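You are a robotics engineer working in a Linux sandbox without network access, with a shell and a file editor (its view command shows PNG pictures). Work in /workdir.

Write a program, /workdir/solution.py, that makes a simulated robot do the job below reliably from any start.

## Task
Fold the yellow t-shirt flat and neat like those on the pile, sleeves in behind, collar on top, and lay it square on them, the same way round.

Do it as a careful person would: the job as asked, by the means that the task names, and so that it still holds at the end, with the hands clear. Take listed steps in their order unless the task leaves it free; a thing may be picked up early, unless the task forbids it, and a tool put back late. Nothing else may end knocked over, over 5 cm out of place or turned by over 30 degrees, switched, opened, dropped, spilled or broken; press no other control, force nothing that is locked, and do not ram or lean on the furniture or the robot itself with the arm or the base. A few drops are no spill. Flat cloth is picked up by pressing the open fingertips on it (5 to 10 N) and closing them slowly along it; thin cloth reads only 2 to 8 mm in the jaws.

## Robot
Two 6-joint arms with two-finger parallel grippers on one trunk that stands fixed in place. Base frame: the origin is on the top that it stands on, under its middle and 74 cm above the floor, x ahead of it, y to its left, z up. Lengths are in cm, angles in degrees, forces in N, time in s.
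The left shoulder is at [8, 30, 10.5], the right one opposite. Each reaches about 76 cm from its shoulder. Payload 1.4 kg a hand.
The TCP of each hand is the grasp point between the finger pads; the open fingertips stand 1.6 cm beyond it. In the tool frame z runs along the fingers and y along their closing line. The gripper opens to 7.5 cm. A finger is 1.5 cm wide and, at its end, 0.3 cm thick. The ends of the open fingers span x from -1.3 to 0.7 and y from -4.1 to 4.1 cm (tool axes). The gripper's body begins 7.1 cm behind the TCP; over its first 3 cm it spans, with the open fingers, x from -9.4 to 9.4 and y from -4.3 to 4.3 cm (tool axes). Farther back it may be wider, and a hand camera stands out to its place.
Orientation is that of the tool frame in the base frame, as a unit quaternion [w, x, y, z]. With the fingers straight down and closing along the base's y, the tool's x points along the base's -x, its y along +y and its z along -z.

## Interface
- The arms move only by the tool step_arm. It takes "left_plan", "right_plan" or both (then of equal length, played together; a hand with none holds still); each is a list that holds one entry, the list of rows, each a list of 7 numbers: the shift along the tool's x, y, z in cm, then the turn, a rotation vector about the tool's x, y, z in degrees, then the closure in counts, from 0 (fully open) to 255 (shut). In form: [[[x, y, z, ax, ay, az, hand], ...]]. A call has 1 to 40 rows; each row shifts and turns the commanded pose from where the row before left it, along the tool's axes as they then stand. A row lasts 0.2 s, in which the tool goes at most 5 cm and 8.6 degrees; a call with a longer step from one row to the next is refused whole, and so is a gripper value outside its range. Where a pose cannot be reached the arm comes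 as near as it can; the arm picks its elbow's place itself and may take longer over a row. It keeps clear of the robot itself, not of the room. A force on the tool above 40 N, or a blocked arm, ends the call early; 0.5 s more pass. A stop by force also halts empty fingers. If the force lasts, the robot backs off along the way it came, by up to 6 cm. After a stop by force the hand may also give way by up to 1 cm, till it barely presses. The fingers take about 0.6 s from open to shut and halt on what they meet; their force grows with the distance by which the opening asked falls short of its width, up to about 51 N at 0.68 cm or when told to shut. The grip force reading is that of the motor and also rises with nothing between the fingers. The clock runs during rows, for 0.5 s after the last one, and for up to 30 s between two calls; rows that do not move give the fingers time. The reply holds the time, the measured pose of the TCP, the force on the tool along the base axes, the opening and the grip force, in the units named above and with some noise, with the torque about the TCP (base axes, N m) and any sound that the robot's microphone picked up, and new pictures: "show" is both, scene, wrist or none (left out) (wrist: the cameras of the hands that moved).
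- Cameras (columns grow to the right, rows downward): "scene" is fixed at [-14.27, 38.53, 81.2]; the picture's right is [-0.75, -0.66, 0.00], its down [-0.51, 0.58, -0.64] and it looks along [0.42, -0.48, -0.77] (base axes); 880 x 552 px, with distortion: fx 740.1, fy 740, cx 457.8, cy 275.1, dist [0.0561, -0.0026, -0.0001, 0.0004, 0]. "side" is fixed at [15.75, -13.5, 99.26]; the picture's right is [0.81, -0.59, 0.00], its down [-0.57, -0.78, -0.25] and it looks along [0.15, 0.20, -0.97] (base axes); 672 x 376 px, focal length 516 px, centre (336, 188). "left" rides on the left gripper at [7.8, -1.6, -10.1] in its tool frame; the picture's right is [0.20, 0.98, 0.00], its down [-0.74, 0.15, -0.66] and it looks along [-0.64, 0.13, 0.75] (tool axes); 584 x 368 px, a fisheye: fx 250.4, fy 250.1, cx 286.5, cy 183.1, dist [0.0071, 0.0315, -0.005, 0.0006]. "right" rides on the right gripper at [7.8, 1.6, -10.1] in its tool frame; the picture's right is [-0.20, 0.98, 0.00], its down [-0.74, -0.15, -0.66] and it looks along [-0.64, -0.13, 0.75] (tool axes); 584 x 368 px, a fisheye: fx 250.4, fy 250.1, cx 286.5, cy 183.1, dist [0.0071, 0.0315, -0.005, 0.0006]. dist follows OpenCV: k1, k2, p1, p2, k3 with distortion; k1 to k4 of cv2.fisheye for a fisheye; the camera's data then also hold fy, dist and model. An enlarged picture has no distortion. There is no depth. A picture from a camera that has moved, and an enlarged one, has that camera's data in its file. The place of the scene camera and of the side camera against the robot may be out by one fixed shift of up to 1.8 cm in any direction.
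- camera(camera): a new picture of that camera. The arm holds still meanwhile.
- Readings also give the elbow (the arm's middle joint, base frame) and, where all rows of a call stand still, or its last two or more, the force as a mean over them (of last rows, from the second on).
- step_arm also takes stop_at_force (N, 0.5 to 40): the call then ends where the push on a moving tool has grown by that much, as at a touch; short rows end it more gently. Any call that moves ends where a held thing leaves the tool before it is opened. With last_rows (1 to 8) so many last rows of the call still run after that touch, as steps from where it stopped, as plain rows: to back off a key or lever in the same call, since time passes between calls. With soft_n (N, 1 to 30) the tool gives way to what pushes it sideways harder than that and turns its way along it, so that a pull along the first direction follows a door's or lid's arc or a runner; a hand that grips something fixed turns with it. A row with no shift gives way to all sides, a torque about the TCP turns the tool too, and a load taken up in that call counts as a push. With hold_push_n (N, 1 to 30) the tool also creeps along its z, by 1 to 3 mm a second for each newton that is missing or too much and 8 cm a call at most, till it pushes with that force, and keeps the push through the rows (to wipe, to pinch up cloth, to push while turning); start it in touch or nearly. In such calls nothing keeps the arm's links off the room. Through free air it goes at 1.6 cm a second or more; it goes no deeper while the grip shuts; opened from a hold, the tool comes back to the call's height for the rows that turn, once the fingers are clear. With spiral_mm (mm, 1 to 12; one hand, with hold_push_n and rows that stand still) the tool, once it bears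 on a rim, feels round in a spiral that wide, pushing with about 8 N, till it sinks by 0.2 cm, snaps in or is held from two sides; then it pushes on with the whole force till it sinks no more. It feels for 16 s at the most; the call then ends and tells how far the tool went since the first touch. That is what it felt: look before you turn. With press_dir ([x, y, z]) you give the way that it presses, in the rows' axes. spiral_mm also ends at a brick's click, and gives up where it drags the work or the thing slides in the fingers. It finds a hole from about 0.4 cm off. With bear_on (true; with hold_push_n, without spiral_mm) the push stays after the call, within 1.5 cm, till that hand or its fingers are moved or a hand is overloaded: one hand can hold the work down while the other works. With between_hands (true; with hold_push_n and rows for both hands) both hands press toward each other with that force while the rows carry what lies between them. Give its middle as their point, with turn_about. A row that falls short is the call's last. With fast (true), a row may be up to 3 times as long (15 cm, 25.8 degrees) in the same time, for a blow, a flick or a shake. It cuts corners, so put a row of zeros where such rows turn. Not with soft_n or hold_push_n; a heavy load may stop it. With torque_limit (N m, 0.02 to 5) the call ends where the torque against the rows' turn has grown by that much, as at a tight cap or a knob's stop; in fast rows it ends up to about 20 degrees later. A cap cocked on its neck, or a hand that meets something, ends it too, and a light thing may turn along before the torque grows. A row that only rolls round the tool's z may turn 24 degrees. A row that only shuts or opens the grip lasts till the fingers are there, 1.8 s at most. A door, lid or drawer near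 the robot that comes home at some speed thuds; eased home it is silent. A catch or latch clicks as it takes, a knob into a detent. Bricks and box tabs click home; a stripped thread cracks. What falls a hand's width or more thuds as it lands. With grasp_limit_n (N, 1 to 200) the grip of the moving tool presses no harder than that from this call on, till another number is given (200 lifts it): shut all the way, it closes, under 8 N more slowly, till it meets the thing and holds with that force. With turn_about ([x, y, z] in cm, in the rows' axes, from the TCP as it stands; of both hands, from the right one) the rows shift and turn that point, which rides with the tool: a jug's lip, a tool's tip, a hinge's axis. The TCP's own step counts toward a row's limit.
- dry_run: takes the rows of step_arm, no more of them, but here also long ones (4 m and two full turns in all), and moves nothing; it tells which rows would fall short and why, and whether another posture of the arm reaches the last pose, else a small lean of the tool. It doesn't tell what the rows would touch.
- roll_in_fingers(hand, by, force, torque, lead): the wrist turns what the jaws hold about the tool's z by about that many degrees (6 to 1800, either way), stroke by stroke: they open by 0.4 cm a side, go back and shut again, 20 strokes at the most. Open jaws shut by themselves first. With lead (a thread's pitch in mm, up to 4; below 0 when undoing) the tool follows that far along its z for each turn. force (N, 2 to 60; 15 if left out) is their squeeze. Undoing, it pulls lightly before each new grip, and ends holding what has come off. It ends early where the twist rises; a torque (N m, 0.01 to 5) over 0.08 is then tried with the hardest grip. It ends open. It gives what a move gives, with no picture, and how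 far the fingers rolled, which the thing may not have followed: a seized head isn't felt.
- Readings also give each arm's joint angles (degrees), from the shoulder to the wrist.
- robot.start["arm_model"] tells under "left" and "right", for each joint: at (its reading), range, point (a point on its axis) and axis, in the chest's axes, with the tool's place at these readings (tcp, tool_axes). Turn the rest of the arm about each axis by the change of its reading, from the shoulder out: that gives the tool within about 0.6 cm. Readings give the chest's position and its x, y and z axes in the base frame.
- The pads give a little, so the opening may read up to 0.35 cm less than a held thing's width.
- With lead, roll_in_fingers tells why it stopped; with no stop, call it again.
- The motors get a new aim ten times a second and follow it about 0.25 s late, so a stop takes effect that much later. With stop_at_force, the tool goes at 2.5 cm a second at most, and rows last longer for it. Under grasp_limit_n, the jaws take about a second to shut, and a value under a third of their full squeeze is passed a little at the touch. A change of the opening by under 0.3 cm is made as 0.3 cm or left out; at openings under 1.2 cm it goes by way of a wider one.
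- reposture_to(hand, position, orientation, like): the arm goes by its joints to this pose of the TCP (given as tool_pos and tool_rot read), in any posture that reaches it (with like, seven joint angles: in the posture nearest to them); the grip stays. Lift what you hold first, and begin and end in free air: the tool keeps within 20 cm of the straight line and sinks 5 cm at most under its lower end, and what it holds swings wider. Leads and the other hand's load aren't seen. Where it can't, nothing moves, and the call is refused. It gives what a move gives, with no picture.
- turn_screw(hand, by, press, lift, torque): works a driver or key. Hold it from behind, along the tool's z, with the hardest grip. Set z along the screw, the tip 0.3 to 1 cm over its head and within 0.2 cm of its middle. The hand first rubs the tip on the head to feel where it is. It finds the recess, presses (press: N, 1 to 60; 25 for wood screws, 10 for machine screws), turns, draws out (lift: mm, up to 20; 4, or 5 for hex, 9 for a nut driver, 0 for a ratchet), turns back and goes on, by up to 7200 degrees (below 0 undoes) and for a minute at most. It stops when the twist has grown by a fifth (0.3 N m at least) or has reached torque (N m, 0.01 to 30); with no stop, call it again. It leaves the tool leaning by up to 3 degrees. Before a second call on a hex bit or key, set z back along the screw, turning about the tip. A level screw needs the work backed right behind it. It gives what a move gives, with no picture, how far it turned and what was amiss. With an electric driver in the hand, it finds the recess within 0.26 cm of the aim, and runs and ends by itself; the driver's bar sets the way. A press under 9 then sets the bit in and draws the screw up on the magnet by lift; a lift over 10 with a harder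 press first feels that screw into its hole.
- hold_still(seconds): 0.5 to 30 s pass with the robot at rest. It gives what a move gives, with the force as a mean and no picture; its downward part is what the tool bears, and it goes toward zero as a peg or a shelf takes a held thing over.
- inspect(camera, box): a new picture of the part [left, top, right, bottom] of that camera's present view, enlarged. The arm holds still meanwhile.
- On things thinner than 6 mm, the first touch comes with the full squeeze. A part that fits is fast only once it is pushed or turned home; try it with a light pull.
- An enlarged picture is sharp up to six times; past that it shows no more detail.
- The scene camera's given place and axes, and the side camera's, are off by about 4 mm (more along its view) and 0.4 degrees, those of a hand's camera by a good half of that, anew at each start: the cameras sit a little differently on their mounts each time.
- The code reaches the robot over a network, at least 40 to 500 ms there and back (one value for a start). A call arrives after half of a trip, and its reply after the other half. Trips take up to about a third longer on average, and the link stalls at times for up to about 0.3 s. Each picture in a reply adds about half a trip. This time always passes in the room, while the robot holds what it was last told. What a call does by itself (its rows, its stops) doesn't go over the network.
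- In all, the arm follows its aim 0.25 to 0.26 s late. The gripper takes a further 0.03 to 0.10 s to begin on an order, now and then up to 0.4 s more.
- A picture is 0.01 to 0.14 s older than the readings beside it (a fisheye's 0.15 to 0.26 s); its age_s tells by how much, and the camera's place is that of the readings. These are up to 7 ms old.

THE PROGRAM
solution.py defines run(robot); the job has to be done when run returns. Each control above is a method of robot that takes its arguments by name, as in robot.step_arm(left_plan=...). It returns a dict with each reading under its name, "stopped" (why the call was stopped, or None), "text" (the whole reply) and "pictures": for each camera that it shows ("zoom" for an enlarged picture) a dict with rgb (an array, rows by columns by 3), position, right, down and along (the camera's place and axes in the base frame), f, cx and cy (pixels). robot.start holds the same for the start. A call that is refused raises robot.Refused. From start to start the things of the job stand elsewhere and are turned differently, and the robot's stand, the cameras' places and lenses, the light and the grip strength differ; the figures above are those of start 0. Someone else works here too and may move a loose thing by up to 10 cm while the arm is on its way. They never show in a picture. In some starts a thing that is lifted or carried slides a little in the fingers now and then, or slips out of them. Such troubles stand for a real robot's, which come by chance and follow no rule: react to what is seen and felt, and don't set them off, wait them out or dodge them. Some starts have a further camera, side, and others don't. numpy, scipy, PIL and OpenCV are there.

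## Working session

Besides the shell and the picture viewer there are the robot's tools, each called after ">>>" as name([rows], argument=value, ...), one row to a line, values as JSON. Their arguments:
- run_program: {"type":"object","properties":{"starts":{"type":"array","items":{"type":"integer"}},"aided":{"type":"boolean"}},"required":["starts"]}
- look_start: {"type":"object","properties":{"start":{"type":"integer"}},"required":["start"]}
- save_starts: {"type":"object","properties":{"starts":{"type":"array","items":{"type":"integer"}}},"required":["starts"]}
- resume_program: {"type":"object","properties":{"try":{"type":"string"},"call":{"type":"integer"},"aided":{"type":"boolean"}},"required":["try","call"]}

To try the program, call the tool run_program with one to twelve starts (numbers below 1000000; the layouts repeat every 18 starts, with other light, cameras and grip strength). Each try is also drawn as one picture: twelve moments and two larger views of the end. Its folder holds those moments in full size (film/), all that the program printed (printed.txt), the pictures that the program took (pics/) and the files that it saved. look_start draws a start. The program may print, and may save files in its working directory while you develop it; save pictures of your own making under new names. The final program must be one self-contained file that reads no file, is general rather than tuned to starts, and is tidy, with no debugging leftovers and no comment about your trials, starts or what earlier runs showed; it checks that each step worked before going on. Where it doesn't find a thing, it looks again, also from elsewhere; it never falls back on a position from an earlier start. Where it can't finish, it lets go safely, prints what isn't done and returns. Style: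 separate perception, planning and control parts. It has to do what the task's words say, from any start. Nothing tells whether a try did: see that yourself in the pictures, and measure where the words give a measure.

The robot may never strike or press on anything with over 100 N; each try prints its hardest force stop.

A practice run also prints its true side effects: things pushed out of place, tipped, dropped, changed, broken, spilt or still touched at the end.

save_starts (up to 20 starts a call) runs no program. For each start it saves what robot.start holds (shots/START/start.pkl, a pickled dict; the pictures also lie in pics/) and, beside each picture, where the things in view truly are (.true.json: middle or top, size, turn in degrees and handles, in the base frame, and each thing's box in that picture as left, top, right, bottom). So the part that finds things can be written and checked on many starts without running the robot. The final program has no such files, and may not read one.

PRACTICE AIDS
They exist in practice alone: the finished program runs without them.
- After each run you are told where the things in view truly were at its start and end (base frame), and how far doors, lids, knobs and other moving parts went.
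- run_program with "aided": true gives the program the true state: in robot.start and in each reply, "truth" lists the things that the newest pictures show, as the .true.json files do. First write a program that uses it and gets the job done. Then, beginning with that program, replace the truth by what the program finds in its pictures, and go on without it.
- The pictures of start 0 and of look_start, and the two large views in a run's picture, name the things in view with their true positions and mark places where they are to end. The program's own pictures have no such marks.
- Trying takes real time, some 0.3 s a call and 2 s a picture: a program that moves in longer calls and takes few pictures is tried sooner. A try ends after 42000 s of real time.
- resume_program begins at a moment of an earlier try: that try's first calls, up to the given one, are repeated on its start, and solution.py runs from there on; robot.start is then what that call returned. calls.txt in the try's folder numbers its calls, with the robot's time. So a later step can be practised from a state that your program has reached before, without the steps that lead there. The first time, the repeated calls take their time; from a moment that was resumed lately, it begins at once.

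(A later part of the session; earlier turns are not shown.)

```bash
cd /workdir && sed -n 1,370p src/c_plan.py
```

```text
# ======================================================================================
# Planning
# ======================================================================================

REAR_LIMIT = -19.0
PACKET_LENGTH, PACKET_WIDTH = 22.0, 18.4  # The shirt is folded to this size; it grows a little as it is turned over.
SCOOP_DEPTH = 5.6
MOST_TURN = 90.0
MOST_CREASES = 7.0

# Stops of a hand that takes the packet between the pile and the arm's foot: how far past its last place, how far across from the
# pile's middle, its height, and the fingers' slant and tilt. Collar first into a tight gap, the packet has to lean on the pile.
UPRIGHT_PASSAGE = [(-np.inf, -14.5, 10.7, 0, 0), (-15, -13.5, 11.7, 0, 10), (-6, -13.3, 11.7, 0, 10), (3, -13.3, 11.7, 0, 10),
                   (1, -12.5, 11.7, 0, 0), (1, -8.5, 11.6, -20, 0), (0, -3.5, 10.4, -35, 0)]
LEANING_PASSAGE = [(-np.inf, -17.0, 9.2, 10, 0), (-8.5, -15.0, 9.6, 5, 8), (-6, -12.0, 11.0, -5, 10), (-4, -8.5, 12.3, -20, 10),
                   (-2, -4.5, 12.7, -30, 10), (3, -4.5, 12.7, -30, 15), (2, -2.5, 10.0, -35, 15), (1, 1.0, 8.0, -50, 15)]


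@dataclass(frozen=True)
class Aim:
    """A hand's goal: fingertip place, turn about the vertical, lean of the fingers toward x and y, and opening."""
    pos: np.ndarray
    yaw: float = 0.0
    lean: tuple = (0.0, 0.0)
    gap: float = 0.0

    @staticmethod
    def of(vector):
        return Aim(vector[:3], vector[3], tuple(vector[4:6]), vector[6])

    def vector(self):
        return np.r_[self.pos, self.yaw, self.lean, self.gap]

    def to(self, pos=None, **changes):
        return replace(self, pos=np.array(self.pos if pos is None else pos, float), **changes)

    def raised(self, by, **changes):
        return self.to(self.pos + by * UP, **changes)

    def carried(self, pivot, place, turn):
        """The shut hand, moved along with a point of the table plane to a new place and turned about it."""
        return Aim(place + at_height(turned(self.pos[:2] - pivot, turn), 0.0), self.yaw + turn, tuple(turned(self.lean, turn)))


@dataclass(frozen=True)
class Leg:
    """A stretch of motion to these aims; with swing it goes round the arms' feet instead of straight."""
    aims: dict
    speed: float = 45.0
    seconds: float = 0.2
    swing: bool = False


@dataclass(frozen=True)
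class Grasp:
    """A pinch on the cloth: its middle, the direction of the closing line, and the opening to begin with."""
    point: np.ndarray
    closing: float
    gap: float


def leaning(lean):
    lean = np.radians(lean)
    axis = np.stack([lean[..., 1], -lean[..., 0], 0 * lean[..., 0]], -1)
    return Rotation.from_rotvec(axis.reshape(-1, 3)).as_matrix().reshape(axis.shape + (3,))


def orientation(yaws, leans):
    return leaning(leans) @ Rotation.from_rotvec(yaws[:, None] * UP, degrees=True).as_matrix() @ FINGERS_DOWN


def orient(chain, aims, tilts=np.arange(0.0, 150.0, 1.5)):
    """Tool orientations for aim vectors, tilted outward as far as the arm's reach demands; the tilt is inf if none will do."""
    rots = leaning(unit(aims[:, :2] - chain.foot)[:, None] * tilts[:, None]) @ orientation(aims[:, 3], aims[:, 4:6])[:, None]
    slack = chain.slack(aims[:, None, :3], rots)
    best, rows = np.argmax(np.minimum(slack, 4.0) - 0.06 * tilts, axis=1), np.arange(len(aims))
    return rots[rows, best], np.where(slack[rows, best] > 1, tilts[best], np.inf)


def aim_at(chain, pos, rot, gap):
    """The aim with this fingertip place and tool orientation."""
    lean = unit(rot[:2, 2]) * np.degrees(np.arccos(np.clip(-rot[2, 2], -1, 1)))
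    yaw = angle_of((leaning(lean).T @ rot @ FINGERS_DOWN)[:2, 0])
    return Aim(pos, chain.bearing(pos) + wrapped(yaw - chain.bearing(pos)), tuple(lean), gap)


def between(chain, start, end, shares, swing):
    """Aim vectors at these shares of the way, which runs straight or, with swing, round the arm's foot."""
    aims = start + shares[:, None] * (end - start)
    if swing:
        ends = np.array([start[:2], end[:2]])
        radius = np.interp(shares, (0, 1), length(ends - chain.foot))
        aims[:, :2] = chain.foot + radius[:, None] * heading(np.interp(shares, (0, 1), chain.bearing(ends)))
    return aims


def nearer_hand(place):
    return "left" if place[1] > 0 else "right"


def off_the_foot(chain, place, radius):
    """The place, moved forward if need be to lie this far from the arm's foot."""
    least = chain.foot[0] + np.sqrt(max(radius ** 2 - (place[1] - chain.foot[1]) ** 2, 0))
    return np.array([least, *place[1:]]) if length(place[:2] - chain.foot) < radius else place


class Site:
    """The table top, the part of it where the fingers can work, and the lane between its side edge and the pile.

    reach is how far ahead the arms may go: out over the front edge, unless the top is so deep that it may end at a wall."""

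    def __init__(self, edges, pile=None):
        self.pile, (self.front, right, left) = pile, edges
        x, y = GRID[..., 0], GRID[..., 1]
        self.table = (x < self.front) & (y > right) & (y < left)
        self.taken = pile.outside(GRID) < 3.0 if pile else np.zeros_like(self.table)
        stand = (length(GRID[..., None, :] - POSTS[:, :2]) < POSTS[:, 3] + 6.5).any(-1)
        self.free = grown(self.table & ~stand & ~self.taken, -0.75)
        others = y[self.taken & (x > PLATE_X[1])]
        self.lane = np.max(np.r_[others[others < 0] + 3, right, -32]), np.min(np.r_[others[others > 0] - 3, left, 32])
        self.reach = self.front + 12 if self.front < 52.4 else self.front - 3
        self.centre = np.array([min(self.front, 48.0) - 16, self.middle(46)])

    def middle(self, span):
        """The y nearest to straight ahead at which something this wide fits into the lane."""
        low, high = self.lane[0] + span / 2, self.lane[1] - span / 2
        return np.clip(0, low, high) if low < high else (low + high) / 2

    def open_side(self):
        """The sign of y, in the pile's frame, on its side toward the middle of the table."""
        return 1 if self.pile.local(self.centre)[1] > 0 else -1

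    def fold_shift(self):
        """The y, in a face-down shirt's frame, midway between its side folds. It allows for the collar's sag as the shirt is turned over."""
        return -0.6 * self.open_side()

    def has_room(self, packet):
        """Whether a packet can lie so, clear of pile and stand and with at most its corners beyond the table's edge."""
        rim = packet.place(packet.rim())
        return (self.pile.outside(rim).min() > 0.5 and rim[:, 0].max() < self.front + 4.5 and plate_gap(rim).min() > -0.8
                and (length(rim[:, None] - POSTS[:, :2]) > POSTS[:, 3] - 1.8).all() and packet.outside(POSTS).min() > 0)


class Postures:
    """Picks turns and leans of the hands that the arms can take without meeting the stand or each other."""

    def __init__(self, chains, site):
        self.chains, self.site = chains, site
        self.ease = dict.fromkeys(HANDS, 0.0)

    def _judge(self, hand, aims, tilts, tight=False):
        """The cost of each aim vector (inf where it cannot be taken) and the arm's balls there; tight spares no room to the robot."""
        chain = self.chains[hand]
        rots, tilt = orient(chain, aims, tilts)
        balls = chain.balls(aims[:, :3], rots, aims[:, 6] if tight else FULL_GAP)
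        inside = (balls[..., 0] - chain.radii > REAR_LIMIT) & (balls[..., 0] + chain.radii < self.site.reach)
        ground = 0.5 + (PILE_HEIGHT + 0.5) * on_grid(self.site.taken, np.nan_to_num(balls))
        inside[:, FINGER_BALLS:] &= (balls[..., 2] - chain.radii > ground)[:, FINGER_BALLS:]
        room, roll = chain.clearance(balls), abs(aims[:, 3] - chain.bearing(aims))
        cost = 0.3 * tilt + 6 * np.maximum(4 - room, 0) + 0.5 * np.maximum(roll - 95, 0)
        return np.where((room > (0.0 if tight else 1.5)) & (roll < 150) & inside.all(-1), cost, np.inf), balls

    def _gap(self, left, right):
        radii = self.chains["left"].radii
        return (length(left[..., :, None, :] - right[..., None, :, :]) - radii - radii[:, None]).min((-2, -1))

    def strains(self, hand, aims, exact=False, tight=False):
        """The cost of each of these aims; with exact, no tilt for the sake of reach is allowed."""
        return self._judge(hand, np.array([aim.vector() for aim in aims]), np.arange(0.0, 1 if exact else 61, 3), tight)[0]

    def strain(self, hand, aims, exact=False):
        return self.strains(hand, aims, exact).max()

    def facing(self, hand, place, yaw):
        """This yaw, give or take full turns, as the wrist takes it at that place."""
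        bearing = self.chains[hand].bearing(place)
        return bearing + wrapped(yaw - bearing)

    def pressing(self, hand, aim):
        """The aim, so far under the surface that the soft arm presses on it with a few newtons."""
        return aim.raised(self.ease[hand] - min(0.35 + (length(aim.pos[:2] - self.chains[hand].foot) / 35) ** 2, 2.0))

    def splayed(self, aims, twists=(0,)):
        """The cost and the aims of two hands, leant toward each other and twisted just so far that their bodies keep clear."""
        line, options = unit(aims["left"].pos - aims["right"].pos)[:2], {}
        lean, twist = grid_of(np.arange(-12, 43, 3), twists).T
        for hand, aim in aims.items():
            rows = np.tile(aim.vector(), (len(lean), 1))
            rows[:, 3:6] += np.c_[twist, -SIDE[hand] * lean[:, None] * line]
            options[hand] = self._shortlist(hand, rows, 0.15 * abs(lean) + 0.003 * lean ** 2 + 0.5 * abs(twist), np.arange(0.0, 50, 3))
        cost, best = self._cheapest(options, 2.5)
        return cost, best or aims

    def _ways(self, hand, start, end):
        """The best few ways by one stop between two aim vectors: their costs, stops, and the arm's balls along them."""
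        chain, shares, stops, detours = self.chains[hand], np.arange(1, 7) / 6, [], []
        for travelled, rolled, wider in itertools.product((0.5, 0.15, 0.85), (0.5, 0.0, 1.0), (0, 5, -5, 10, -10)):
            stop = between(chain, start, end, np.array([travelled]), True)[0]
            stop[:2] += wider * unit(stop[:2] - chain.foot)
            stop[2] = max(stop[2], min(max(start[2], end[2]), 13.0))
            stop[3:6] = start[3:6] + rolled * (end - start)[3:6]
            stops.append(stop)
            detours.append(abs(wider) + 10 * abs(travelled - 0.5) + 10 * abs(rolled - 0.5))
        aims = np.array([[between(chain, start, stop, shares, True), between(chain, stop, end, shares, True)] for stop in stops])
        strain, balls = self._judge(hand, aims.reshape(-1, len(start)), np.arange(0.0, 120, 6))
        cost = np.minimum(strain, 150).reshape(len(stops), -1).sum(1) / 3 + detours
        order = np.argsort(cost)[:14]
        return cost[order], np.array(stops)[order], balls.reshape(len(stops), -1, *balls.shape[1:])[order]

    def route(self, starts, ends):
        """Two legs through free air from the aims of both hands to the new aims of one or both."""
        costs, stops, balls = zip(*(self._ways(hand, starts[hand].vector(), ends.get(hand, starts[hand]).vector()) for hand in HANDS))
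        crowding = np.nan_to_num(np.maximum(2.5 - self._gap(balls[0][:, None], balls[1]), 0)).sum(-1)
        picks = np.unravel_index(np.argmin(costs[0][:, None] + costs[1] + 20 * crowding), crowding.shape)
        middle = {hand: Aim.of(rows[i]) for hand, rows, i in zip(HANDS, stops, picks) if hand in ends}
        return [Leg(middle, 60, swing=True), Leg(ends, 60, swing=True)]

    def _shortlist(self, hand, aims, cost, tilts):
        strain, balls = self._judge(hand, aims, tilts)
        cost = cost + strain
        order = np.argsort(cost)[:min(150, np.isfinite(cost).sum())]
        return aims[order], cost[order], balls[order]

    def _cheapest(self, options, room=2.2):
        """The total cost and the aims of the best options that keep clear of each other; (inf, None) if there are none."""
        if any(len(cost) == 0 for _, cost, _ in options.values()):
            return np.inf, None
        picks = dict.fromkeys(options, 0)
        if len(options) == 2:
            (_, left_cost, left), (_, right_cost, right) = (options[hand] for hand in HANDS)
            best = np.inf
            for i in range(len(left)):
                if left_cost[i] + right_cost[0] >= best:
                    break
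                clear = np.flatnonzero(self._gap(left[i], right) > room)
                if len(clear) and left_cost[i] + right_cost[clear[0]] < best:
                    best, picks = left_cost[i] + right_cost[clear[0]], {"left": i, "right": clear[0]}
            if best == np.inf:
                return np.inf, None
        return (sum(options[hand][1][i] for hand, i in picks.items()),
                {hand: Aim.of(options[hand][0][i]) for hand, i in picks.items()})

    def for_pinch(self, grasps, turn=0.0, twist_cost=1.0):
        """Aims with both fingertips level on the table, leaving the wrists room to turn the cloth afterwards."""
        options = {}
        for hand, grasp in grasps.items():
            twist, lean = grid_of(np.arange(-180, 180, 10), np.arange(-45, 61, 7.5)).T
            yaw = self.facing(hand, grasp.point, grasp.closing - 90 + twist)
            aims = np.tile(Aim(at_height(grasp.point, 0.0), gap=grasp.gap).vector(), (len(yaw), 1))
            aims[:, 3], aims[:, 4:6] = yaw, heading(yaw) * lean[:, None]
            tips = np.array([grasp.point + side * (grasp.gap / 2 + 0.3) * heading(yaw + 90) for side in (1, -1)])
            cost = twist_cost * abs(wrapped(twist, 180)) + 0.3 * abs(lean) + 0.015 * lean ** 2 + sum(60 * ~on_grid(self.site.table, tip) for tip in tips)
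            cost = np.where((on_grid(self.site.taken, tips) | (plate_gap(tips) < 2.0)).any(0), np.inf, cost)
            cost = cost + 0.1 * abs(yaw + turn + 20 * SIDE[hand])
            options[hand] = self._shortlist(hand, aims, cost, np.zeros(1))
        return self._cheapest(options, 5.0)

    def share(self, grasps):
        """Gives one or two grasps to the hands that take them best. Returns their aims, or None."""
        results = []
        for hands in (HANDS, HANDS[::-1]):
            given = dict(zip(hands, grasps))
            turn = wrapped(90 - angle_of(given["left"].point - given["right"].point)) if len(given) == 2 else 0.0
            cost, aims = self.for_pinch(given, turn) if abs(turn) < 115 else (np.inf, None)
            results.append((cost + 0.5 * abs(turn) - 0.3 * sum(SIDE[h] * g.point[1] for h, g in given.items()), aims))
        return min(results, key=lambda result: result[0])[1]

    def near(self, wishes):
        """The free aims nearest to these; a place too near the stand is moved forward."""
        for forward in range(0, 12, 2):
            options = {}
            for hand, wish in wishes.items():
                change = grid_of(np.arange(-135, 136, 15), *2 * [np.arange(-30, 31, 15)])
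                aims = np.tile(wish.vector(), (len(change), 1))
                aims[:, :3] = off_the_foot(self.chains[hand], wish.pos, 11.0 if wish.pos[2] < 5 else 14.0) + [forward, 0, 0]
                aims[:, 3:6] += change
                cost = abs(change[:, 0]) + 1.2 * length(change[:, 1:])
                options[hand] = self._shortlist(hand, aims, cost, np.arange(0.0, 150.0, 6.0))
            aims = self._cheapest(options)[1]
            if aims:
                return aims
        return wishes

    def abreast(self, span, spare, yaws, x, z):
        """Both hands at this x and z, so far apart across the table, and with so much to spare in the lane."""
        middle = self.site.middle(span + spare)
        return self.near({hand: Aim(np.array([x, middle + SIDE[hand] * span / 2, z]), yaws[hand]) for hand in HANDS})

    def resting(self, views):
        """Aims beside the work at which the arms hide little of it from the fixed cameras.

        There may be a wall beside the table, so a hand swings out beyond it only as far as one of them stands."""
        work = at_height(self.site.centre + grid_of(np.arange(-16, 17, 2), np.arange(-26, 27, 2)), 0.0)
        radius, bearing = grid_of((28, 18, 35), (26, 45, 60, 75, 90)).T
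        choices, shown, costs = [], [], []
        for hand, chain in self.chains.items():
            side = SIDE[hand]
            places = at_height(chain.foot + radius[:, None] * heading(side * bearing), 14.0)
            roomy = on_grid(self.site.table, places + [0, side * 10, 0]) | (side * places[:, 1] < max(side * view.pos[1] for view in views) - 6)
            choices.append([Aim(place, yaw, gap=4.5) for place, yaw in zip(places, side * (bearing - 36.0))])
            strain, balls = self._judge(hand, np.array([aim.vector() for aim in choices[-1]]), np.arange(0.0, 61, 3))
            shown.append(np.array([[sampled(unblocked(view, np.c_[arm, chain.radii]), view.project(work)) > 0.99 for view in views] for arm in balls]))
            costs.append(length(places - places[0]) * np.where(roomy & (strain < np.inf), 0.0015, 1.0))
        merit = (shown[0][:, None] & shown[1]).any(2).mean(-1) - costs[0][:, None] - costs[1]
        return {hand: aims[i] for hand, aims, i in zip(HANDS, choices, np.unravel_index(np.argmax(merit), merit.shape))}

    def lookout(self, cameras, slab):
        """The aim from which the nearer hand's camera (a view in the tool's frame) best shows this slab from above."""
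        hand = nearer_hand(slab.middle())
        camera = cameras[hand]
        poses = grid_of(self.chains[hand].bearing(slab.middle()) + np.arange(-105, 106, 15), *2 * [np.arange(-45, 46, 15)])
        rots = orientation(poses[:, 0], poses[:, 1:])
        offsets = grid_of(*2 * [np.arange(-12, 13, 4)])
        tips = at_height(slab.middle() + offsets[:, None], 45.0) - rots @ camera.pos
        rim = at_height(slab.place(FOLDED.middle + 1.4 * (FOLDED.points[::4] - FOLDED.middle)), PILE_HEIGHT + 1)
        shown = sampled(camera.clear, camera.project((rim - tips[..., None, :]) @ rots).reshape(len(offsets), -1, 2))
        cost = 150 * (1 - shown.reshape(tips.shape[:2] + (-1,)).mean(-1)) + length(offsets)[:, None]
        offset, pose = np.unravel_index(np.argsort(cost, axis=None)[:8000], cost.shape)
        aims = np.c_[tips[offset, pose], poses[pose], np.zeros(len(pose))]
        return self._cheapest({hand: self._shortlist(hand, aims, cost[offset, pose], np.zeros(1))})[1] or self.near({hand: Aim.of(aims[0])})

    def close_look(self, slab, rim_height):
        """An aim low over a folded shirt, where errors of the arm's readings shift its camera and its fingertips alike."""
        hand, side = nearer_hand(self.site.pile.middle()), self.site.open_side()
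        place = slab.middle() + 4.0 * heading(self.site.pile.angle + 90 * side)
        yaw = self.facing(hand, place, self.site.pile.angle - 90 * side)
        return self.near({hand: Aim(at_height(place, rim_height + 6.4), yaw, tuple(-10 * heading(yaw)))})


def edge_grasp(point, inward, depth):
    """A pinch across the rim, with the inner finger this far on the cloth."""
    gap = min(depth + 2.0, FULL_GAP)
    return Grasp(point + (depth - gap / 2) * inward, angle_of(inward), gap)


def usable_corners(outline, site):
    index, angle, inward = outline.corners()
    index = index[on_grid(site.free, outline.rim[index] + 1.5 * inward[index])]
    return outline.rim[index], inward[index], angle[index]


def corner_grasps(outline, site, released, depth, chance):
    """Choices of one or two pinches on an unrecognised shirt, best first, given where the hands last let go of it.

    What hung lowest lies farthest from there, and is mostly a true corner of the shirt. chance gives numbers that vary the choice."""
    points, inward, angle = usable_corners(outline, site)
    merit = chance(len(points)) - 0.04 * angle
    picks = []
    if len(points) and len(released) == 2:
        height = abs((points - released[0]) @ turned(unit(released[0] - released[1]), 90))
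        apex = np.argmax(height + merit)
        ends = [np.argmax(merit - length(points - place)) for place in released]
        ends.sort(key=lambda i: 4 * chance() - length(points[i] - points[apex]))
        picks = [[apex, end] for end in ends if height[apex] > 9 and length(points[apex] - points[end]) > 22]
        merit += height
    elif len(points) and len(released) == 1:
        far = np.argmax(length(points - released[0]) + merit)
        near = np.argmax(length(points - points[far]) + merit)
        picks = [[far, near]] if length(points[far] - points[near]) > 38 else []
        merit += length(points - released[0])
    else:
        merit += 0.3 * np.minimum(points[:, 0], 24)
        depth += 1.0
    choices = [[edge_grasp(points[i], inward[i], depth) for i in pick] for pick in picks + list(np.argsort(-merit)[:, None])]
    cells = GRID[grown(outline.mask, -1.5) & site.free]
    if len(cells):
        choices.append([Grasp(cells[np.argmin(length(cells - site.centre))], 90.0, FULL_GAP)])
    return choices
```

```bash
cd /workdir && sed -n 370,726p src/c_plan.py
```

```text
def fold_line(side):
    """The shoulder end and the hem end of a side fold, in the pattern."""
    return np.array([[2.8, side * 9.5], [SHIRT_LENGTH, side * 10.6]])


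def open_fold_line(outline, match, site, trims):
    """Both ends of a side fold's line on the table, moved outward by that side's trims, if the shirt lies open around them; else None."""
    best, line = 0.0, None
    for side in (1, -1):
        landmarks = np.array([NECK, HEM]) * [1, side]
        shifts = [local_shift(outline, match, length(OPEN.points - mark) < 8, 1.6) for mark in landmarks]
        ends = match.place(fold_line(side) + shifts + np.outer(side * trims[side] - site.fold_shift(), [0, 1]))
        gaps, nearest = cKDTree(outline.rim).query(ends)
        ends = outline.rim[nearest]
        fits = [match.fit[length(OPEN.points - mark) < 8].mean() for mark in landmarks]
        merit = min(fits) + match.fit[side * OPEN.points[:, 1] > FOLDED_WIDTH / 2].mean()
        if min(fits) > 0.45 and gaps.max() < 1.0 and merit > 1.2 and ends[:, 0].mean() > best and on_grid(site.free, ends).all():
            best, line = ends[:, 0].mean(), ends
    return line


def line_grasps(ends, hem_inset):
    """Pinches that gather the cloth into a ridge along the line from a point of the shoulder to one of the hem."""
    along = unit(ends[1] - ends[0])
    return [Grasp(end + inset * along, angle_of(along) + 90, 4.2) for end, inset in zip(ends, (2.2, -hem_inset))]


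def side_grasps(outline, match, site, depth):
    """Choices of pinches at the top and the bottom of one side of a recognised shirt, best first."""
    places, inward = match.place(OPEN.points), -turned(OPEN.normals, match.angle)
    seam = OPEN.points[:, 0] < SHIRT_LENGTH - 0.1
    lying = (ndimage.uniform_filter1d(match.fit, 3, mode="wrap") > 0.55) & seam & (abs(OPEN.points[:, 1]) > NECK[1])
    points, inward, local = places[lying], inward[lying], OPEN.points[lying]
    doubt = np.zeros(len(points))
    tips, tip_inward, _ = usable_corners(outline, site)
    if len(tips):
        gap, nearest = OPEN.tree.query(match.local(tips))
        points, inward = np.r_[points, tips], np.r_[inward, tip_inward]
        local, doubt = np.r_[local, OPEN.points[nearest]], np.r_[doubt, np.where(gap < 5, gap, np.inf)]
    doubt += np.where(on_grid(site.free, points + inward), 0.4 * np.maximum(24 - points[:, 0], 0), np.inf)
    choices = []
    for side in (1, -1) if len(points) else ():
        wanted = np.array([fold_line(side)[0], [SHIRT_LENGTH - 1.5, side * HEM[1]]])
        cost = length((local - wanted[:, None]) * [[[1.4, 0.7]], [[1.0, 1.0]]]) + doubt
        top, bottom = cost.argmin(1)
        if cost[0, top] < 23 and cost[1, bottom] < 14:
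            choices.append((cost[0, top] + cost[1, bottom], [edge_grasp(points[i], inward[i], depth) for i in (top, bottom)]))
    return [grasps for _, grasps in sorted(choices, key=lambda choice: choice[0])]


def shoulder_grasps(outline, match, site, depth):
    """Pinches on the rim nearest to where the far shoulder and hem corner belong, whether or not they lie flat."""
    free = np.flatnonzero(on_grid(site.free, outline.rim - outline.normals) & outline.sure)
    wanted = match.place(np.array([(6.0, 16.0), HEM]) * [1, far_side(match)])
    picks = free[length(outline.rim[free] - wanted[:, None]).argmin(1)] if len(free) else []
    return [[edge_grasp(outline.rim[i], -outline.normals[i], depth) for i in picks]] if len(picks) else []


def sleeve_grasps(outline, match, site, depth):
    """Choices of one pinch, the nearest to a sleeve's tip first. Hanging from there brings front and back into line again."""
    points, inward, _ = usable_corners(outline, site)
    return [[edge_grasp(points[i], inward[i], depth)] for i in np.argsort(length(abs(match.local(points)) - SLEEVE_TIP))]


def far_side(frame):
    """The sign of y, in a shirt's frame, on the side away from the robot."""
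    return 1 if wrapped(frame.angle) < 0 else -1


def plan_fetch(postures, outline, pile):
    """A pinch on a shirt that lies on or beside the pile, or None."""
    depth, beside = depth_of(outline.mask), pile.outside(GRID)
    cost = np.where((depth > 1) & (abs(beside) > 2) & postures.site.table, 0.1 * length(GRID - postures.site.centre) - np.minimum(depth, 5), np.inf)
    while cost.min() < np.inf:
        cell = np.unravel_index(np.argmin(cost), cost.shape)
        point = at_height(GRID[cell], (PILE_HEIGHT + 0.5) * (beside[cell] < 0))
        options = [(hand, Aim(point, postures.facing(hand, point, pile.angle + quarter), gap=6.0)) for hand in HANDS for quarter in (0, 90, 180, 270)
                   if (pile.outside(point[:2] + np.outer([3, -3], heading(pile.angle + quarter + 90))) * np.sign(beside[cell])).min() > 1]
        strains = [postures.strain(hand, [aim], exact=True) for hand, aim in options]
        if min(strains, default=np.inf) < np.inf:
            return dict([options[np.argmin(strains)]])
        cost[length(GRID - point[:2]) < 4] = np.inf
    return None


def plan_shove(postures, packet, goal):
    """A hand's aims before and after it slides the packet toward a goal by pressing on it; or None.

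    The fingers press where the friction under the shirt has its line of action, so that the cloth keeps its shape."""
    depth, middle = -packet.outside(GRID), packet.middle()
    cells, inner = GRID[depth > 0], GRID[depth > min(8.0, depth.max() - 0.5)]
    turn = np.clip(wrapped(goal.angle - packet.angle), -MOST_TURN, MOST_TURN)
    moved = Frame(goal.middle(), turn)
    slip = unit(moved.place(cells - middle) - cells)
    pull, moment = slip.mean(0), (turned(cells - middle, 90) * slip).sum(1).mean()
    point = inner[np.argmin(length(inner - middle - turned(pull, -90) * moment / (pull @ pull + 0.1)))]
    start, end = at_height(point, 0.6), at_height(moved.place(point - middle), 0.6)
    options = [(hand, Aim(start, yaw, gap=FULL_GAP), Aim(end, yaw + 1.08 * turn, gap=FULL_GAP))
               for hand in HANDS for yaw in postures.chains[hand].bearing(start) + np.arange(-105, 106, 15)]
    costs = [postures.strain(hand, aims, exact=True) + 0.3 * length(start[:2] - postures.chains[hand].foot)
             + 0.1 * abs(wrapped(aims[0].yaw - packet.angle, 180)) for hand, *aims in options]
    hand, *aims = options[np.argmin(costs)]
    return [{hand: aim} for aim in aims] if min(costs) < np.inf else None


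def plan_slide(postures, frame, goal, lead):
    """Both hands' aims before and after they slide the shirt at full length from one frame to another; or None.

    They press so far from its middle line, on the side that goes ahead, since cloth can be pulled but not pushed."""
    middle = np.array([SHIRT_LENGTH / 2, 0])
    side = np.sign(frame.local(goal.place(middle))[1])
    for reach in (13.5, 11.5, 9.5):
        spots = {hand: middle + [-far_side(frame) * SIDE[hand] * reach, side * lead] for hand in HANDS}
        costs, aims = zip(*(postures.splayed({hand: Aim(at_height(where.place(spot), 0.6), wrapped(where.angle + 90, 180), gap=FULL_GAP)
                                              for hand, spot in spots.items()}) for where in (frame, goal)))
        if max(costs) < 15:
            return aims
    return None


@dataclass
class Flip:
    """How both hands take an edge of the shirt and lay it over.

    ends are the hands' last places in the shirt's frame, way is their direction on the table,
    and still marks the part of the rim that stays lying."""
    aims: dict
    ends: dict
    way: np.ndarray
    height: float
    slant: float
    still: np.ndarray

    def drag(self):
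        """How far the inner fingers draw the shirt along as they close."""
        return -0.42 * np.mean([aim.gap for aim in self.aims.values()]) * self.way

    def course(self, postures, frame):
        """The cost and the stops of the hands' arcs over a shirt that lies in this frame.

        In the last two they open and brush on over the edge, so that it lies down flat."""
        runs = {hand: frame.place(self.ends[hand]) - aim.pos[:2] for hand, aim in self.aims.items()}
        costs, stops = zip(*(postures.splayed({
            hand: Aim(at_height(aim.pos[:2] + share * runs[hand] + beyond * self.way, self.height + rise * min(length(runs[hand]), 21.0)),
                      aim.yaw, tuple(aim.lean - leant * self.slant * self.way), 2.5 * (beyond > 0))
            for hand, aim in self.aims.items()}, range(-24, 25, 12))
            for share, beyond, rise, leant in ((0.25, 0, 0.29, 0), (0.57, 0, 0.36, 0.2), (0.83, 0, 0.23, 0.6), (1, 0, 0, 1), (1, 1, 0.01, 0.8), (1, 6, 0, 0))))
        return sum(costs), stops


def near_fold(match, site):
    """How far from its middle line a face-down shirt's near side should be folded."""
    return PACKET_WIDTH / 2 - far_side(match) * site.fold_shift()


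def near_side_faults(outline, match, site):
    """How much too far out the near fold lies at the collar and at the hem, and its worst fault as a multiple of what is allowed."""
    ends, bulge = folded_edge(outline, match, -far_side(match))
    top, bottom = errors = ends - near_fold(match, site)
    log("NOTE near", *ends.round(1), bulge.round(1))  # dev
    return errors, max(abs(top) / 1.5, abs(bottom) / 2.0, abs(top - bottom) / 2.5, bulge / 1.3)


def far_side_flaw(match):
    """How much of the rim that should lie open is out of place, as a multiple of what is allowed."""
    return (1 - match.fit[far_side(match) * OPEN.points[:, 1] > -6].mean()) / 0.25


def place_for_side_flip(match, site):
    """Where the shirt has to lie for the fingers to find room on the table at its far sleeve; None if they do as it is."""
    side, limit = far_side(match), min(site.front - 1.3, site.reach - 6.5, 48.7)
    tip = np.array(SLEEVE_TIP) * [1, side]
    if match.place(tip)[0] < limit:
        return None
    angle = -side * 86.0
    return Frame(np.array([limit - 1.2 - turned(tip, angle)[0], site.middle(40) - 2 * side - turned(OPEN.middle, angle)[1]]), angle)


def side_flip_grasps(outline, match):
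    """Pinches across the tip of the far sleeve and the far side seam, at the hem."""
    side = far_side(match)
    inward, local = -side * heading(match.angle + 90), match.local(outline.rim) * [1, side]
    unfit = 50 * (outline.normals @ inward > -0.5)
    corner = local[np.argmax(local @ [0.6, 0.8])]
    tip, seam = (outline.rim[np.argmin(length(local - wanted) + unfit)] for wanted in ((SLEEVE_TIP[0], 30.0), corner - (2.0, 0.0)))
    return [Grasp(tip + 1.3 * inward, angle_of(inward), 4.6), edge_grasp(seam, inward, 3.0)]


def plan_side_flip(postures, outline, match):
    """The flip of the far side about a line that runs parallel to the near fold, or None."""
    side, aims = far_side(match), postures.share(side_flip_grasps(outline, match))
    if aims is None:
        return None
    ends, near = {}, folded_edge(outline, match, -side)[0]
    for hand, aim in aims.items():
        x, y = match.local(aim.pos) * [1, side]
        fold = PACKET_WIDTH - np.interp(x, (0, SHIRT_LENGTH), near) + 0.5 * (near[0] - near_fold(match, postures.site))
        ends[hand] = x, side * (2 * fold - y + aim.gap / 2)
    slant = np.clip(3 * (match.place(list(ends.values()))[:, 0].min() - 10), 0, 25)
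    return Flip(aims, ends, -side * heading(match.angle + 90), 1.6, slant, side * match.local(outline.rim)[:, 1] < 6)


def plan_hem_flip(postures, outline, strip):
    """The flip of a strip's hem onto its shoulders, or None where the two arms have no room for it."""
    side, way, depth = far_side(strip), -heading(strip.angle), 3.2
    across = {hand: -SIDE[hand] * (strip.width / 2 - 2.6) for hand in HANDS}
    grasps = {hand: edge_grasp(strip.place([strip.length + strip.skew * y / strip.width, y]), way, depth) for hand, y in across.items()}
    cost, aims = postures.splayed({hand: Aim(at_height(grasp.point, 0.0), wrapped(strip.angle + side * 90), gap=grasp.gap)
                                   for hand, grasp in grasps.items()})
    ends = {hand: (2 * PACKET_LENGTH - strip.length + depth + 1.8, y) for hand, y in across.items()}
    flip = Flip(aims, ends, way, 2.5, 0.0, strip.local(outline.rim)[:, 0] < 26)
    return flip if cost < 25 and flip.course(postures, Frame(strip.origin + flip.drag(), strip.angle))[0] < 135 else None


def place_for_hem_flip(postures, outline, strip):
    """Where the strip has to lie for that flip, or None."""
    sign = -far_side(strip)
    for dx, dy, turn in sorted(itertools.product((0, -2, 2), (0, -2, 2, 4, 6, 8), (0, -6, 8)), key=lambda d: length(np.array(d) * [1, 1, 0.3])):
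        goal = strip.moved([29 + dx, sign * (dy - 4)], sign * (112 + turn))
        if not postures.site.taken[goal.outside(GRID) < -1].any() and plan_hem_flip(postures, outline, goal):
            return goal
    return None


@dataclass
class Turnover:
    """How a hand takes the face-down packet beside the pile by its outer side and turns it over onto the pile like a page.

    way is the direction of that turn (the sign of y in the pile's frame) and roll tells which finger goes under the packet.
    The fingers point ahead by slant and toward its folded end by skew, and it lies by offset farther that way than the pile."""
    postures: Postures
    pile: Slab
    hand: str
    way: int
    roll: int
    slant: float
    skew: float
    offset: float

    def _aim(self, slab, x, y, z, slant, gap=0.0, tilt=0.0):
        """An aim at x along and y across from a slab's middle, with the fingers slanting ahead and tilted along it."""
        along, ahead = at_height(heading(slab.angle + np.array([0, 90 * self.way])), 0.0)
        (upright, forward), (square, aside) = heading(slant), heading(self.skew + tilt)
        fingers = aside * along + square * (forward * ahead - upright * UP)
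        closing = self.roll * (upright * ahead + forward * UP)
        return aim_at(self.postures.chains[self.hand], at_height(slab.middle(), z) + x * along + y * ahead,
                      np.stack([np.cross(closing, fingers), closing, fingers], -1), gap)

    def _eased(self, stops, aheads=(0,), tilts=(0,), tight=False):
        """The mean cost and the aims of stops about the pile's middle, each moved ahead, steepened or tilted as the arm needs."""
        changes, costs, aims = grid_of([0], aheads, [0], np.arange(-20, 61, 5), [0], tilts), [], []
        for stop in stops:
            options = [self._aim(self.pile, *option) for option in np.pad(stop, (0, 6 - len(stop))) + changes]
            cost = self.postures.strains(self.hand, options, stop[2] < 8, tight) + abs(changes) @ [0, 12.0 if tight else 3.0, 0, 0.15, 0, 1.0]
            costs.append(cost.min())
            aims.append(options[np.argmin(cost)])
        return np.mean(costs), aims

    def _passes_foot(self):
        """Whether the arm's foot leaves the packet no room to stand beside the pile."""
        site = self.postures.site
        return not site.has_room(replace(site.pile, origin=site.pile.place([0, self.way * -14.3]), width=7.0))

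    def _rise(self, x, y, end):
        """The cost and the aims with which the hand stands the packet up, draws it along the pile's side and leans it over the edge.

        Its lower edge trails, so the hand goes over the mark and comes back."""
        pile, first, slide, on = self.postures.site.pile, (x, y + 3, 6.0, 22), end - x, np.sign(end - x)
        if not self._passes_foot():
            over = np.clip(0.3 * slide, -2, 2)
            return self._eased([first, (x, -17.0, 9.2, 10), (end + over, -16.5, 9.4, 10, 0, np.clip(slide, -10, 10)),
                                (end + over / 2, -13.0, 11.2, -5), (end + over / 2, -8.5, 11.6, -20), (end, -3.5, 10.4, -35)], range(5), (0, -10, 10))
        passage = LEANING_PASSAGE if on < 0 and plate_gap(pile.place(pile.rim())).min() < 5 else UPRIGHT_PASSAGE
        stops = [(end + on * max(over, -abs(slide)), *stop, 0, on * tilt) for over, *stop, tilt in passage]
        return self._eased([first, *stops], np.arange(0, 4.5, 0.75), (0, 10 * on), tight=True)

    def berth(self, packet):
        """Where the packet has to lie."""
        gap = min(1.8 + 0.1 * abs(self.offset) + 0.15 * abs(wrapped(self.pile.angle - self.postures.site.pile.angle)), 2.8)
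        apart = (self.pile.width + packet.width) / 2 + gap
        return packet.moved(self.pile.place([self.pile.length / 2 + self.offset, -self.way * apart]), self.pile.angle)

    def scoop(self, packet, deeper=0.0):
        """The aims with a fingertip on the table beside the packet, with that finger under it, and with the hand shut."""
        def aim(depth, z, gap):
            ahead, up = gap / 2 * heading(self.slant)
            x = (1.5 + 0.25 * (depth - SCOOP_DEPTH)) * np.tan(np.radians(self.skew)) + packet.length / 2 - 11.7
            return self._aim(packet, x, depth + ahead - packet.width / 2, z + up, self.slant, gap)

        return [aim(-2.5, 0.0, FULL_GAP), aim(SCOOP_DEPTH + deeper, 0.0, FULL_GAP), aim(SCOOP_DEPTH + deeper, 2.0, 0.0)]

    def arc(self, packet, aside=0.0, up=0.0):
        """The cost and the aims with which the hand stands the packet up beside the pile, lays it over, and leaves.

        The packet is to land by aside (along the pile's y) from where it would otherwise; the fingers stay higher by up."""
        x, y = self.pile.local(self.scoop(packet)[-1].pos) * [1, self.way] - [self.pile.length / 2, 0]
        end = np.array([x + self.pile.length / 2 - self.pile.local(packet.middle())[0],
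                        packet.width / 2 - SCOOP_DEPTH + self.way * aside + (0.3 if self._passes_foot() else -0.6)])
        off = np.array([-np.tan(np.radians(self.skew)), 1.0])
        lay = [(*end - [0, 3], 7.8 + up, -50), (*end, 6.1 + up, -60)]
        leave = [(*end + 1.5 * off, 6.7 + up, -60, 3.0), (*end + 9 * off, 6.9 + up, -60, 3.0), (*end + 9 * off, 13.0, -30, 3.0)]
        costs, aims = zip(self._rise(x, y, end[0]), self._eased(lay + leave, tilts=(0, -10, 10)))
        return max(costs), aims[0], aims[1][:len(lay)], aims[1][len(lay):]

    def cost(self, packet):
        berth = self.berth(packet)
        strain = self.postures.strain(self.hand, self.scoop(berth), exact=True) if self.postures.site.has_room(berth) else np.inf
        return 0.4 * strain + 45 - self.slant + 0.3 * abs(self.skew) + 4 * abs(self.offset)


def plan_turnover(postures, along, turn):
    """The best turnover of a packet of the pile's size, or None. It aims as if the pile lay shifted along itself and turned by so much."""
    pile = postures.site.pile
    pile = pile.moved(pile.middle() + along * heading(pile.angle), pile.angle + turn)
    plans = [Turnover(postures, pile, nearer_hand(pile.middle()), -postures.site.open_side(), *choice)
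             for choice in itertools.product((1, -1), (45, 40, 35, 30), range(-40, 41, 10), np.arange(-24, 25, 1.5))]
    costs = np.array([plan.cost(pile) for plan in plans])
    best = np.argsort(costs)[:40]
    costs = costs[best] + [3 * plans[i].arc(plans[i].berth(pile))[0] for i in best]
    return plans[best[np.argmin(costs)]] if costs.min() < np.inf else None


def plan_strokes(postures, laid, creases, earlier):
    """Aims with which the fingertips brush across the shirt on the pile, toward the side by which it was held and its corner there.

    Each round is lower than the earlier ones, and so more likely to drag the shirt: there are no more than the creases call for."""
    pile, way = postures.site.pile, -postures.site.open_side()
    hand, held, z = nearer_hand(pile.middle()), way * pile.local(GRID)[..., 1] > -1, max(7.1 - 0.33 * earlier, 6.1)
    smooth = area_of(creases & held) < 1.5 + 1.75 * earlier and abs(laid.skew) < 2
    if earlier > 4 or earlier and smooth or area_of(creases & ~held) > MOST_CREASES:
        return []
    yaw = postures.facing(hand, pile.middle(), pile.angle + 90 * way)
    return [postures.near({hand: Aim(at_height(pile.place([x, way * y]), height), yaw, gap=4.5)})
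            for start, end in ((5.5, 5.5), (12.5, 12.5), (16.0, 21.0))
            for x, y, height in ((start, 0, 12.5), (start, 0, z + 0.4), (end, 12, z), (end, 12, 12.5))]


def laid_flaw(plan, outline, creases, laid, pile):
    """The worst fault of the shirt on the pile, as a multiple of what is allowed."""
    collar, middle = pile.local(laid.place([[0, laid.collar], [laid.length / 2, 0]]))[:, 1]
    faults = [*pile.edge_errors(outline.rim), laid.length - pile.length, laid.width - pile.width, uncovered(plan, outline), laid.skew,
              laid.collar, collar - middle, laid.overhang, 1 - laid.fill, wrapped(laid.angle - pile.angle), area_of(creases)]
    return (np.abs(faults) / (10 * [2.5] + [1.5, 0.11, 9.0, MOST_CREASES])).max() if print_area(outline, laid) > 8 else np.inf


def plan_carry(postures, packet, goal):
    """The placing nearest to the goal to which a hand can slide the packet straight, and its aims for that (None if there is none)."""
    turn = wrapped(goal.angle - packet.angle)
    for shift in sorted(grid_of(*2 * [np.arange(-30, 31, 3)]), key=length):
        way = [packet.moved(packet.middle() + share * (goal.middle() + shift - packet.middle()),
                            packet.angle + share * np.clip(turn, -MOST_TURN, MOST_TURN)) for share in np.linspace(1, 0.2, 7)]
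        stages = length(shift) >= min(abs(turn) // 30 * 3, 9) and all(map(postures.site.has_room, way)) and plan_shove(postures, packet, way[0])
        if stages:
            return way[0], stages
    return goal, plan_shove(postures, packet, goal)
```

```bash
cd /workdir && cat src/dev.py && cat devlib.py && tail -5 runs/058_start413/printed.txt; cat ed.py
```

```text
import time, os, sys
_log = None
def log(*a):
    global _log
    _log = _log or open("log.txt", "w")
    np.set_printoptions(precision=1, suppress=True, linewidth=200)
    print(*a, file=_log, flush=True)
TRUTH = {}
PILE = {}
CAP, REDO = 900, True
_p = [0]
def log_picture(camera, reply):
    _p[0] += 1
    log(f"      picture {_p[0]} {camera} t={reply.get('time')}")
def true_pile():
    a = PILE["yaw"] - 90
    return Slab(np.array(PILE["centre"][:2]) - FOLDED_LENGTH / 2 * heading(a), a)
def around(p, r=18):
    c = np.rint(p); return (c[0] - r, c[0] + r, c[1] - r, c[1] + r)
def keep_pile(plan, m):
    text = f"pile {m.score:.0f} {m.fit.mean():.2f}" if hasattr(m, "fit") else "pile"
    if PILE: t = true_pile(); text += f" {t.local(m.place(FOLDED.middle)) - FOLDED.middle} {wrapped(m.angle - t.angle):.1f}"
    keep(plan, None, m if hasattr(m, "fit") else None, also=None if hasattr(m, "fit") else m, text=text, box=around(np.clip(m.place(FOLDED.middle), (-1, -66), (46, 66))))
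def keep_laid(plan, outline, slab, ref):
    keep(plan, outline, slab=slab, text=f"laid {ref.local(slab.middle()) - [ref.length / 2, 0]} {wrapped(slab.angle - ref.angle):.0f} P{print_area(outline, slab):.0f}", box=around(ref.middle(), 20), k=4, also=ref)
    local_truth()
def check_cap(job, step, cap=None):
    if step == job.open_up and job.arms.reading["time"] > (CAP if cap is None or REDO else cap): raise Unfinished("cap")
def local_truth():
    if PILE:
        t = true_pile(); log("   ON PILE", t.local(np.array(TRUTH["own_corners"] + [TRUTH["neck"]])).round(1).tolist(), {k: v for k, v in TRUTH.items() if k not in ("name", "own_corners", "neck", "box")})
def log_truth(r):
    for t in r.get("truth", []):
        if "teal" in t["name"] and (t["centre"], t["yaw"]) != (PILE.get("centre"), PILE.get("yaw")):
            PILE.update(t); log("      truth pile", t["centre"], t["yaw"])
    t = [t for t in r.get("truth", []) if t["name"].startswith("yellow")]
    if t and t[0].get("own_corners") != TRUTH.get("own_corners"):
        TRUTH.update(t[0])
        log("      truth", t[0].get("own_corners"), "neck", t[0].get("neck"), "open", t[0].get("lies_open"), "top", t[0].get("top_z"))
def sketch(plan, outline=None, match=None, grasps=(), text="", box=(2, 54, -36, 36), k=2, truth=None, slab=None, also=None):
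    i0, i1 = [int((v - GRID_ORIGIN[0]) / CELL) for v in box[:2]]; j0, j1 = [int((v - GRID_ORIGIN[1]) / CELL) for v in box[2:]]
    im = cv2.resize(plan.rgb[i0:i1 + 1, j0:j1 + 1][::-1, ::-1, ::-1].copy(), None, fx=k, fy=k, interpolation=cv2.INTER_CUBIC)
    px = lambda p: (int(round((box[3] - p[1]) / CELL * k + k / 2)), int(round((box[1] - p[0]) / CELL * k + k / 2)))
    if outline is not None:
        for p, s in zip(outline.rim[::2], outline.sure[::2]): cv2.circle(im, px(p), 0, (255, 255, 255) if s else (0, 0, 255), -1)
    if match is not None:
        for p, f in zip(match.place((OPEN if len(match.fit) == len(OPEN.points) else FOLDED).points), match.fit): cv2.circle(im, px(p), 2 if f > .5 else 1, (0, 255, 0) if f > .5 else (255, 0, 255), -1)
    if slab is not None:
        cv2.polylines(im, [np.array([px(p) for p in slab.place(np.array([[0, -.5], [1, -.5], [1, .5], [0, .5]]) * [slab.length, slab.width])])], True, (255, 0, 255), 1)
        text += f" {slab.length:.1f}x{slab.width:.1f} tp{slab.taper:.1f} sk{slab.skew:.1f} ov{slab.overhang:.1f} f{slab.fill:.2f} c{slab.collar:.1f}"
        log("   slab", slab.origin, round(float(slab.angle), 1), text)
    if also is not None:
        cv2.polylines(im, [np.array([px(p) for p in also.place(np.array([[0, -.5], [1, -.5], [1, .5], [0, .5]]) * [also.length, also.width])])], True, (0, 255, 0), 1)
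    for g in grasps:
        d = heading(g.closing) * g.gap / 2
        cv2.line(im, px(g.point - d), px(g.point + d), (0, 0, 255), 2)
    truth = truth or TRUTH
    if truth.get("own_corners"):
        for n, p in zip("hhssn", truth["own_corners"] + [truth["neck"]]): cv2.putText(im, n, (px(p)[0] - 4, px(p)[1] + 4), 0, .5, (0, 0, 0), 1)
    cv2.putText(im, text, (4, im.shape[0] - 8), 0, .55, (0, 0, 0), 3); cv2.putText(im, text, (4, im.shape[0] - 8), 0, .55, (255, 255, 255), 1)
    return im
_n = [0]
def keep(plan, outline=None, match=None, grasps=(), text="", **k):
    _n[0] += 1
    cv2.imwrite(f"s{_n[0]:02d}.jpg", sketch(plan, outline, match, grasps, text, **k))
    np.savez_compressed(f"s{_n[0]:02d}.npz", rgb=plan.rgb, seen=plan.seen, truth=np.array(TRUTH["own_corners"] + [TRUTH["neck"]] if TRUTH.get("own_corners") else []))
    log(f"== s{_n[0]:02d}", text, [(g.point, round(float(g.closing)), g.gap) for g in grasps])
def first_step(job): return None
def start_number():
    try: return int(os.getcwd().split("start")[-1].split("_")[0])
    except ValueError: return 0
_s = [0]
def peek(moves, hand, tag):
    im = moves.eyes.view(hand).rgb[..., ::-1].copy(); cv2.putText(im, tag, (6, 360), 0, .7, (0, 0, 255), 2)
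    _s[0] += 1; cv2.imwrite(f"h{_s[0]:02d}.jpg", im); log("== h", _s[0], tag, "tip", moves.arms.tip(hand), moves.arms.width(hand))
import json,cv2,pickle,glob,sys,os,time,numpy as np
for _f in sorted(glob.glob('/workdir/src/[a-d]_*.py')): exec(compile(open(_f).read(),_f,'exec'))
if os.path.exists('/workdir/src/dev.py'): exec(open('/workdir/src/dev.py').read())
from mont import mont
np.set_printoptions(precision=1,suppress=True,linewidth=200)
def load(f):
    j=json.load(open(f[:-4]+'.json')); j['rgb']=cv2.imread(f)[...,::-1].copy(); return j
def shot(s): return pickle.load(open(f'/workdir/shots/{s}/start.pkl','rb'))
def truth(i):
    T=[json.load(open(f)) for f in glob.glob(f'/workdir/shots/{i}/pics/*.true.json')]
    return [t for j in T for t in (j if isinstance(j,list) else j.get('things',j))]
def layout(i):
    st=shot(i); t=[t for t in truth(i) if 'teal' in t['name']][0]
    a=t['yaw']-90; pile=Slab(np.array(t['centre'][:2])-FOLDED_LENGTH/2*heading(a),a)
    ch={h:Chain(h,st['arm_model'][h],np.array(st['chest position'])) for h in HANDS}
    f=f'/workdir/tmp/edges{i}.json'
    if not os.path.exists(f):
        class R: start=st
        arms=Arms(R); json.dump([float(v) for v in find_table(PlanView([View(st["pictures"][n],sh) for n,sh in Eyes(R,arms).shifts.items()],arms.balls(),0.0))],open(f,'w'))
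    site=Site(json.load(open(f)),pile)
    return pile,site,Postures(ch,site)
Not done: the shirt lies on the pile, but not neat and square.
def ed(f,*pairs):
    f='/workdir/src/'+{'a':'a_model.py','b':'b_percept.py','c':'c_plan.py','d':'d_control.py'}.get(f,f); s=open(f).read()
    for a,b in zip(pairs[::2],pairs[1::2]):
        assert s.count(a)==1,(s.count(a),a); s=s.replace(a,b)
    open(f,'w').write(s)
def cut(f,a,b,new):
    f='/workdir/src/'+{'a':'a_model.py','b':'b_percept.py','c':'c_plan.py','d':'d_control.py'}.get(f,f); s=open(f).read(); i=s.index(a); j=s.index(b,i) if b else len(s); open(f,'w').write(s[:i]+new+s[j:])
```

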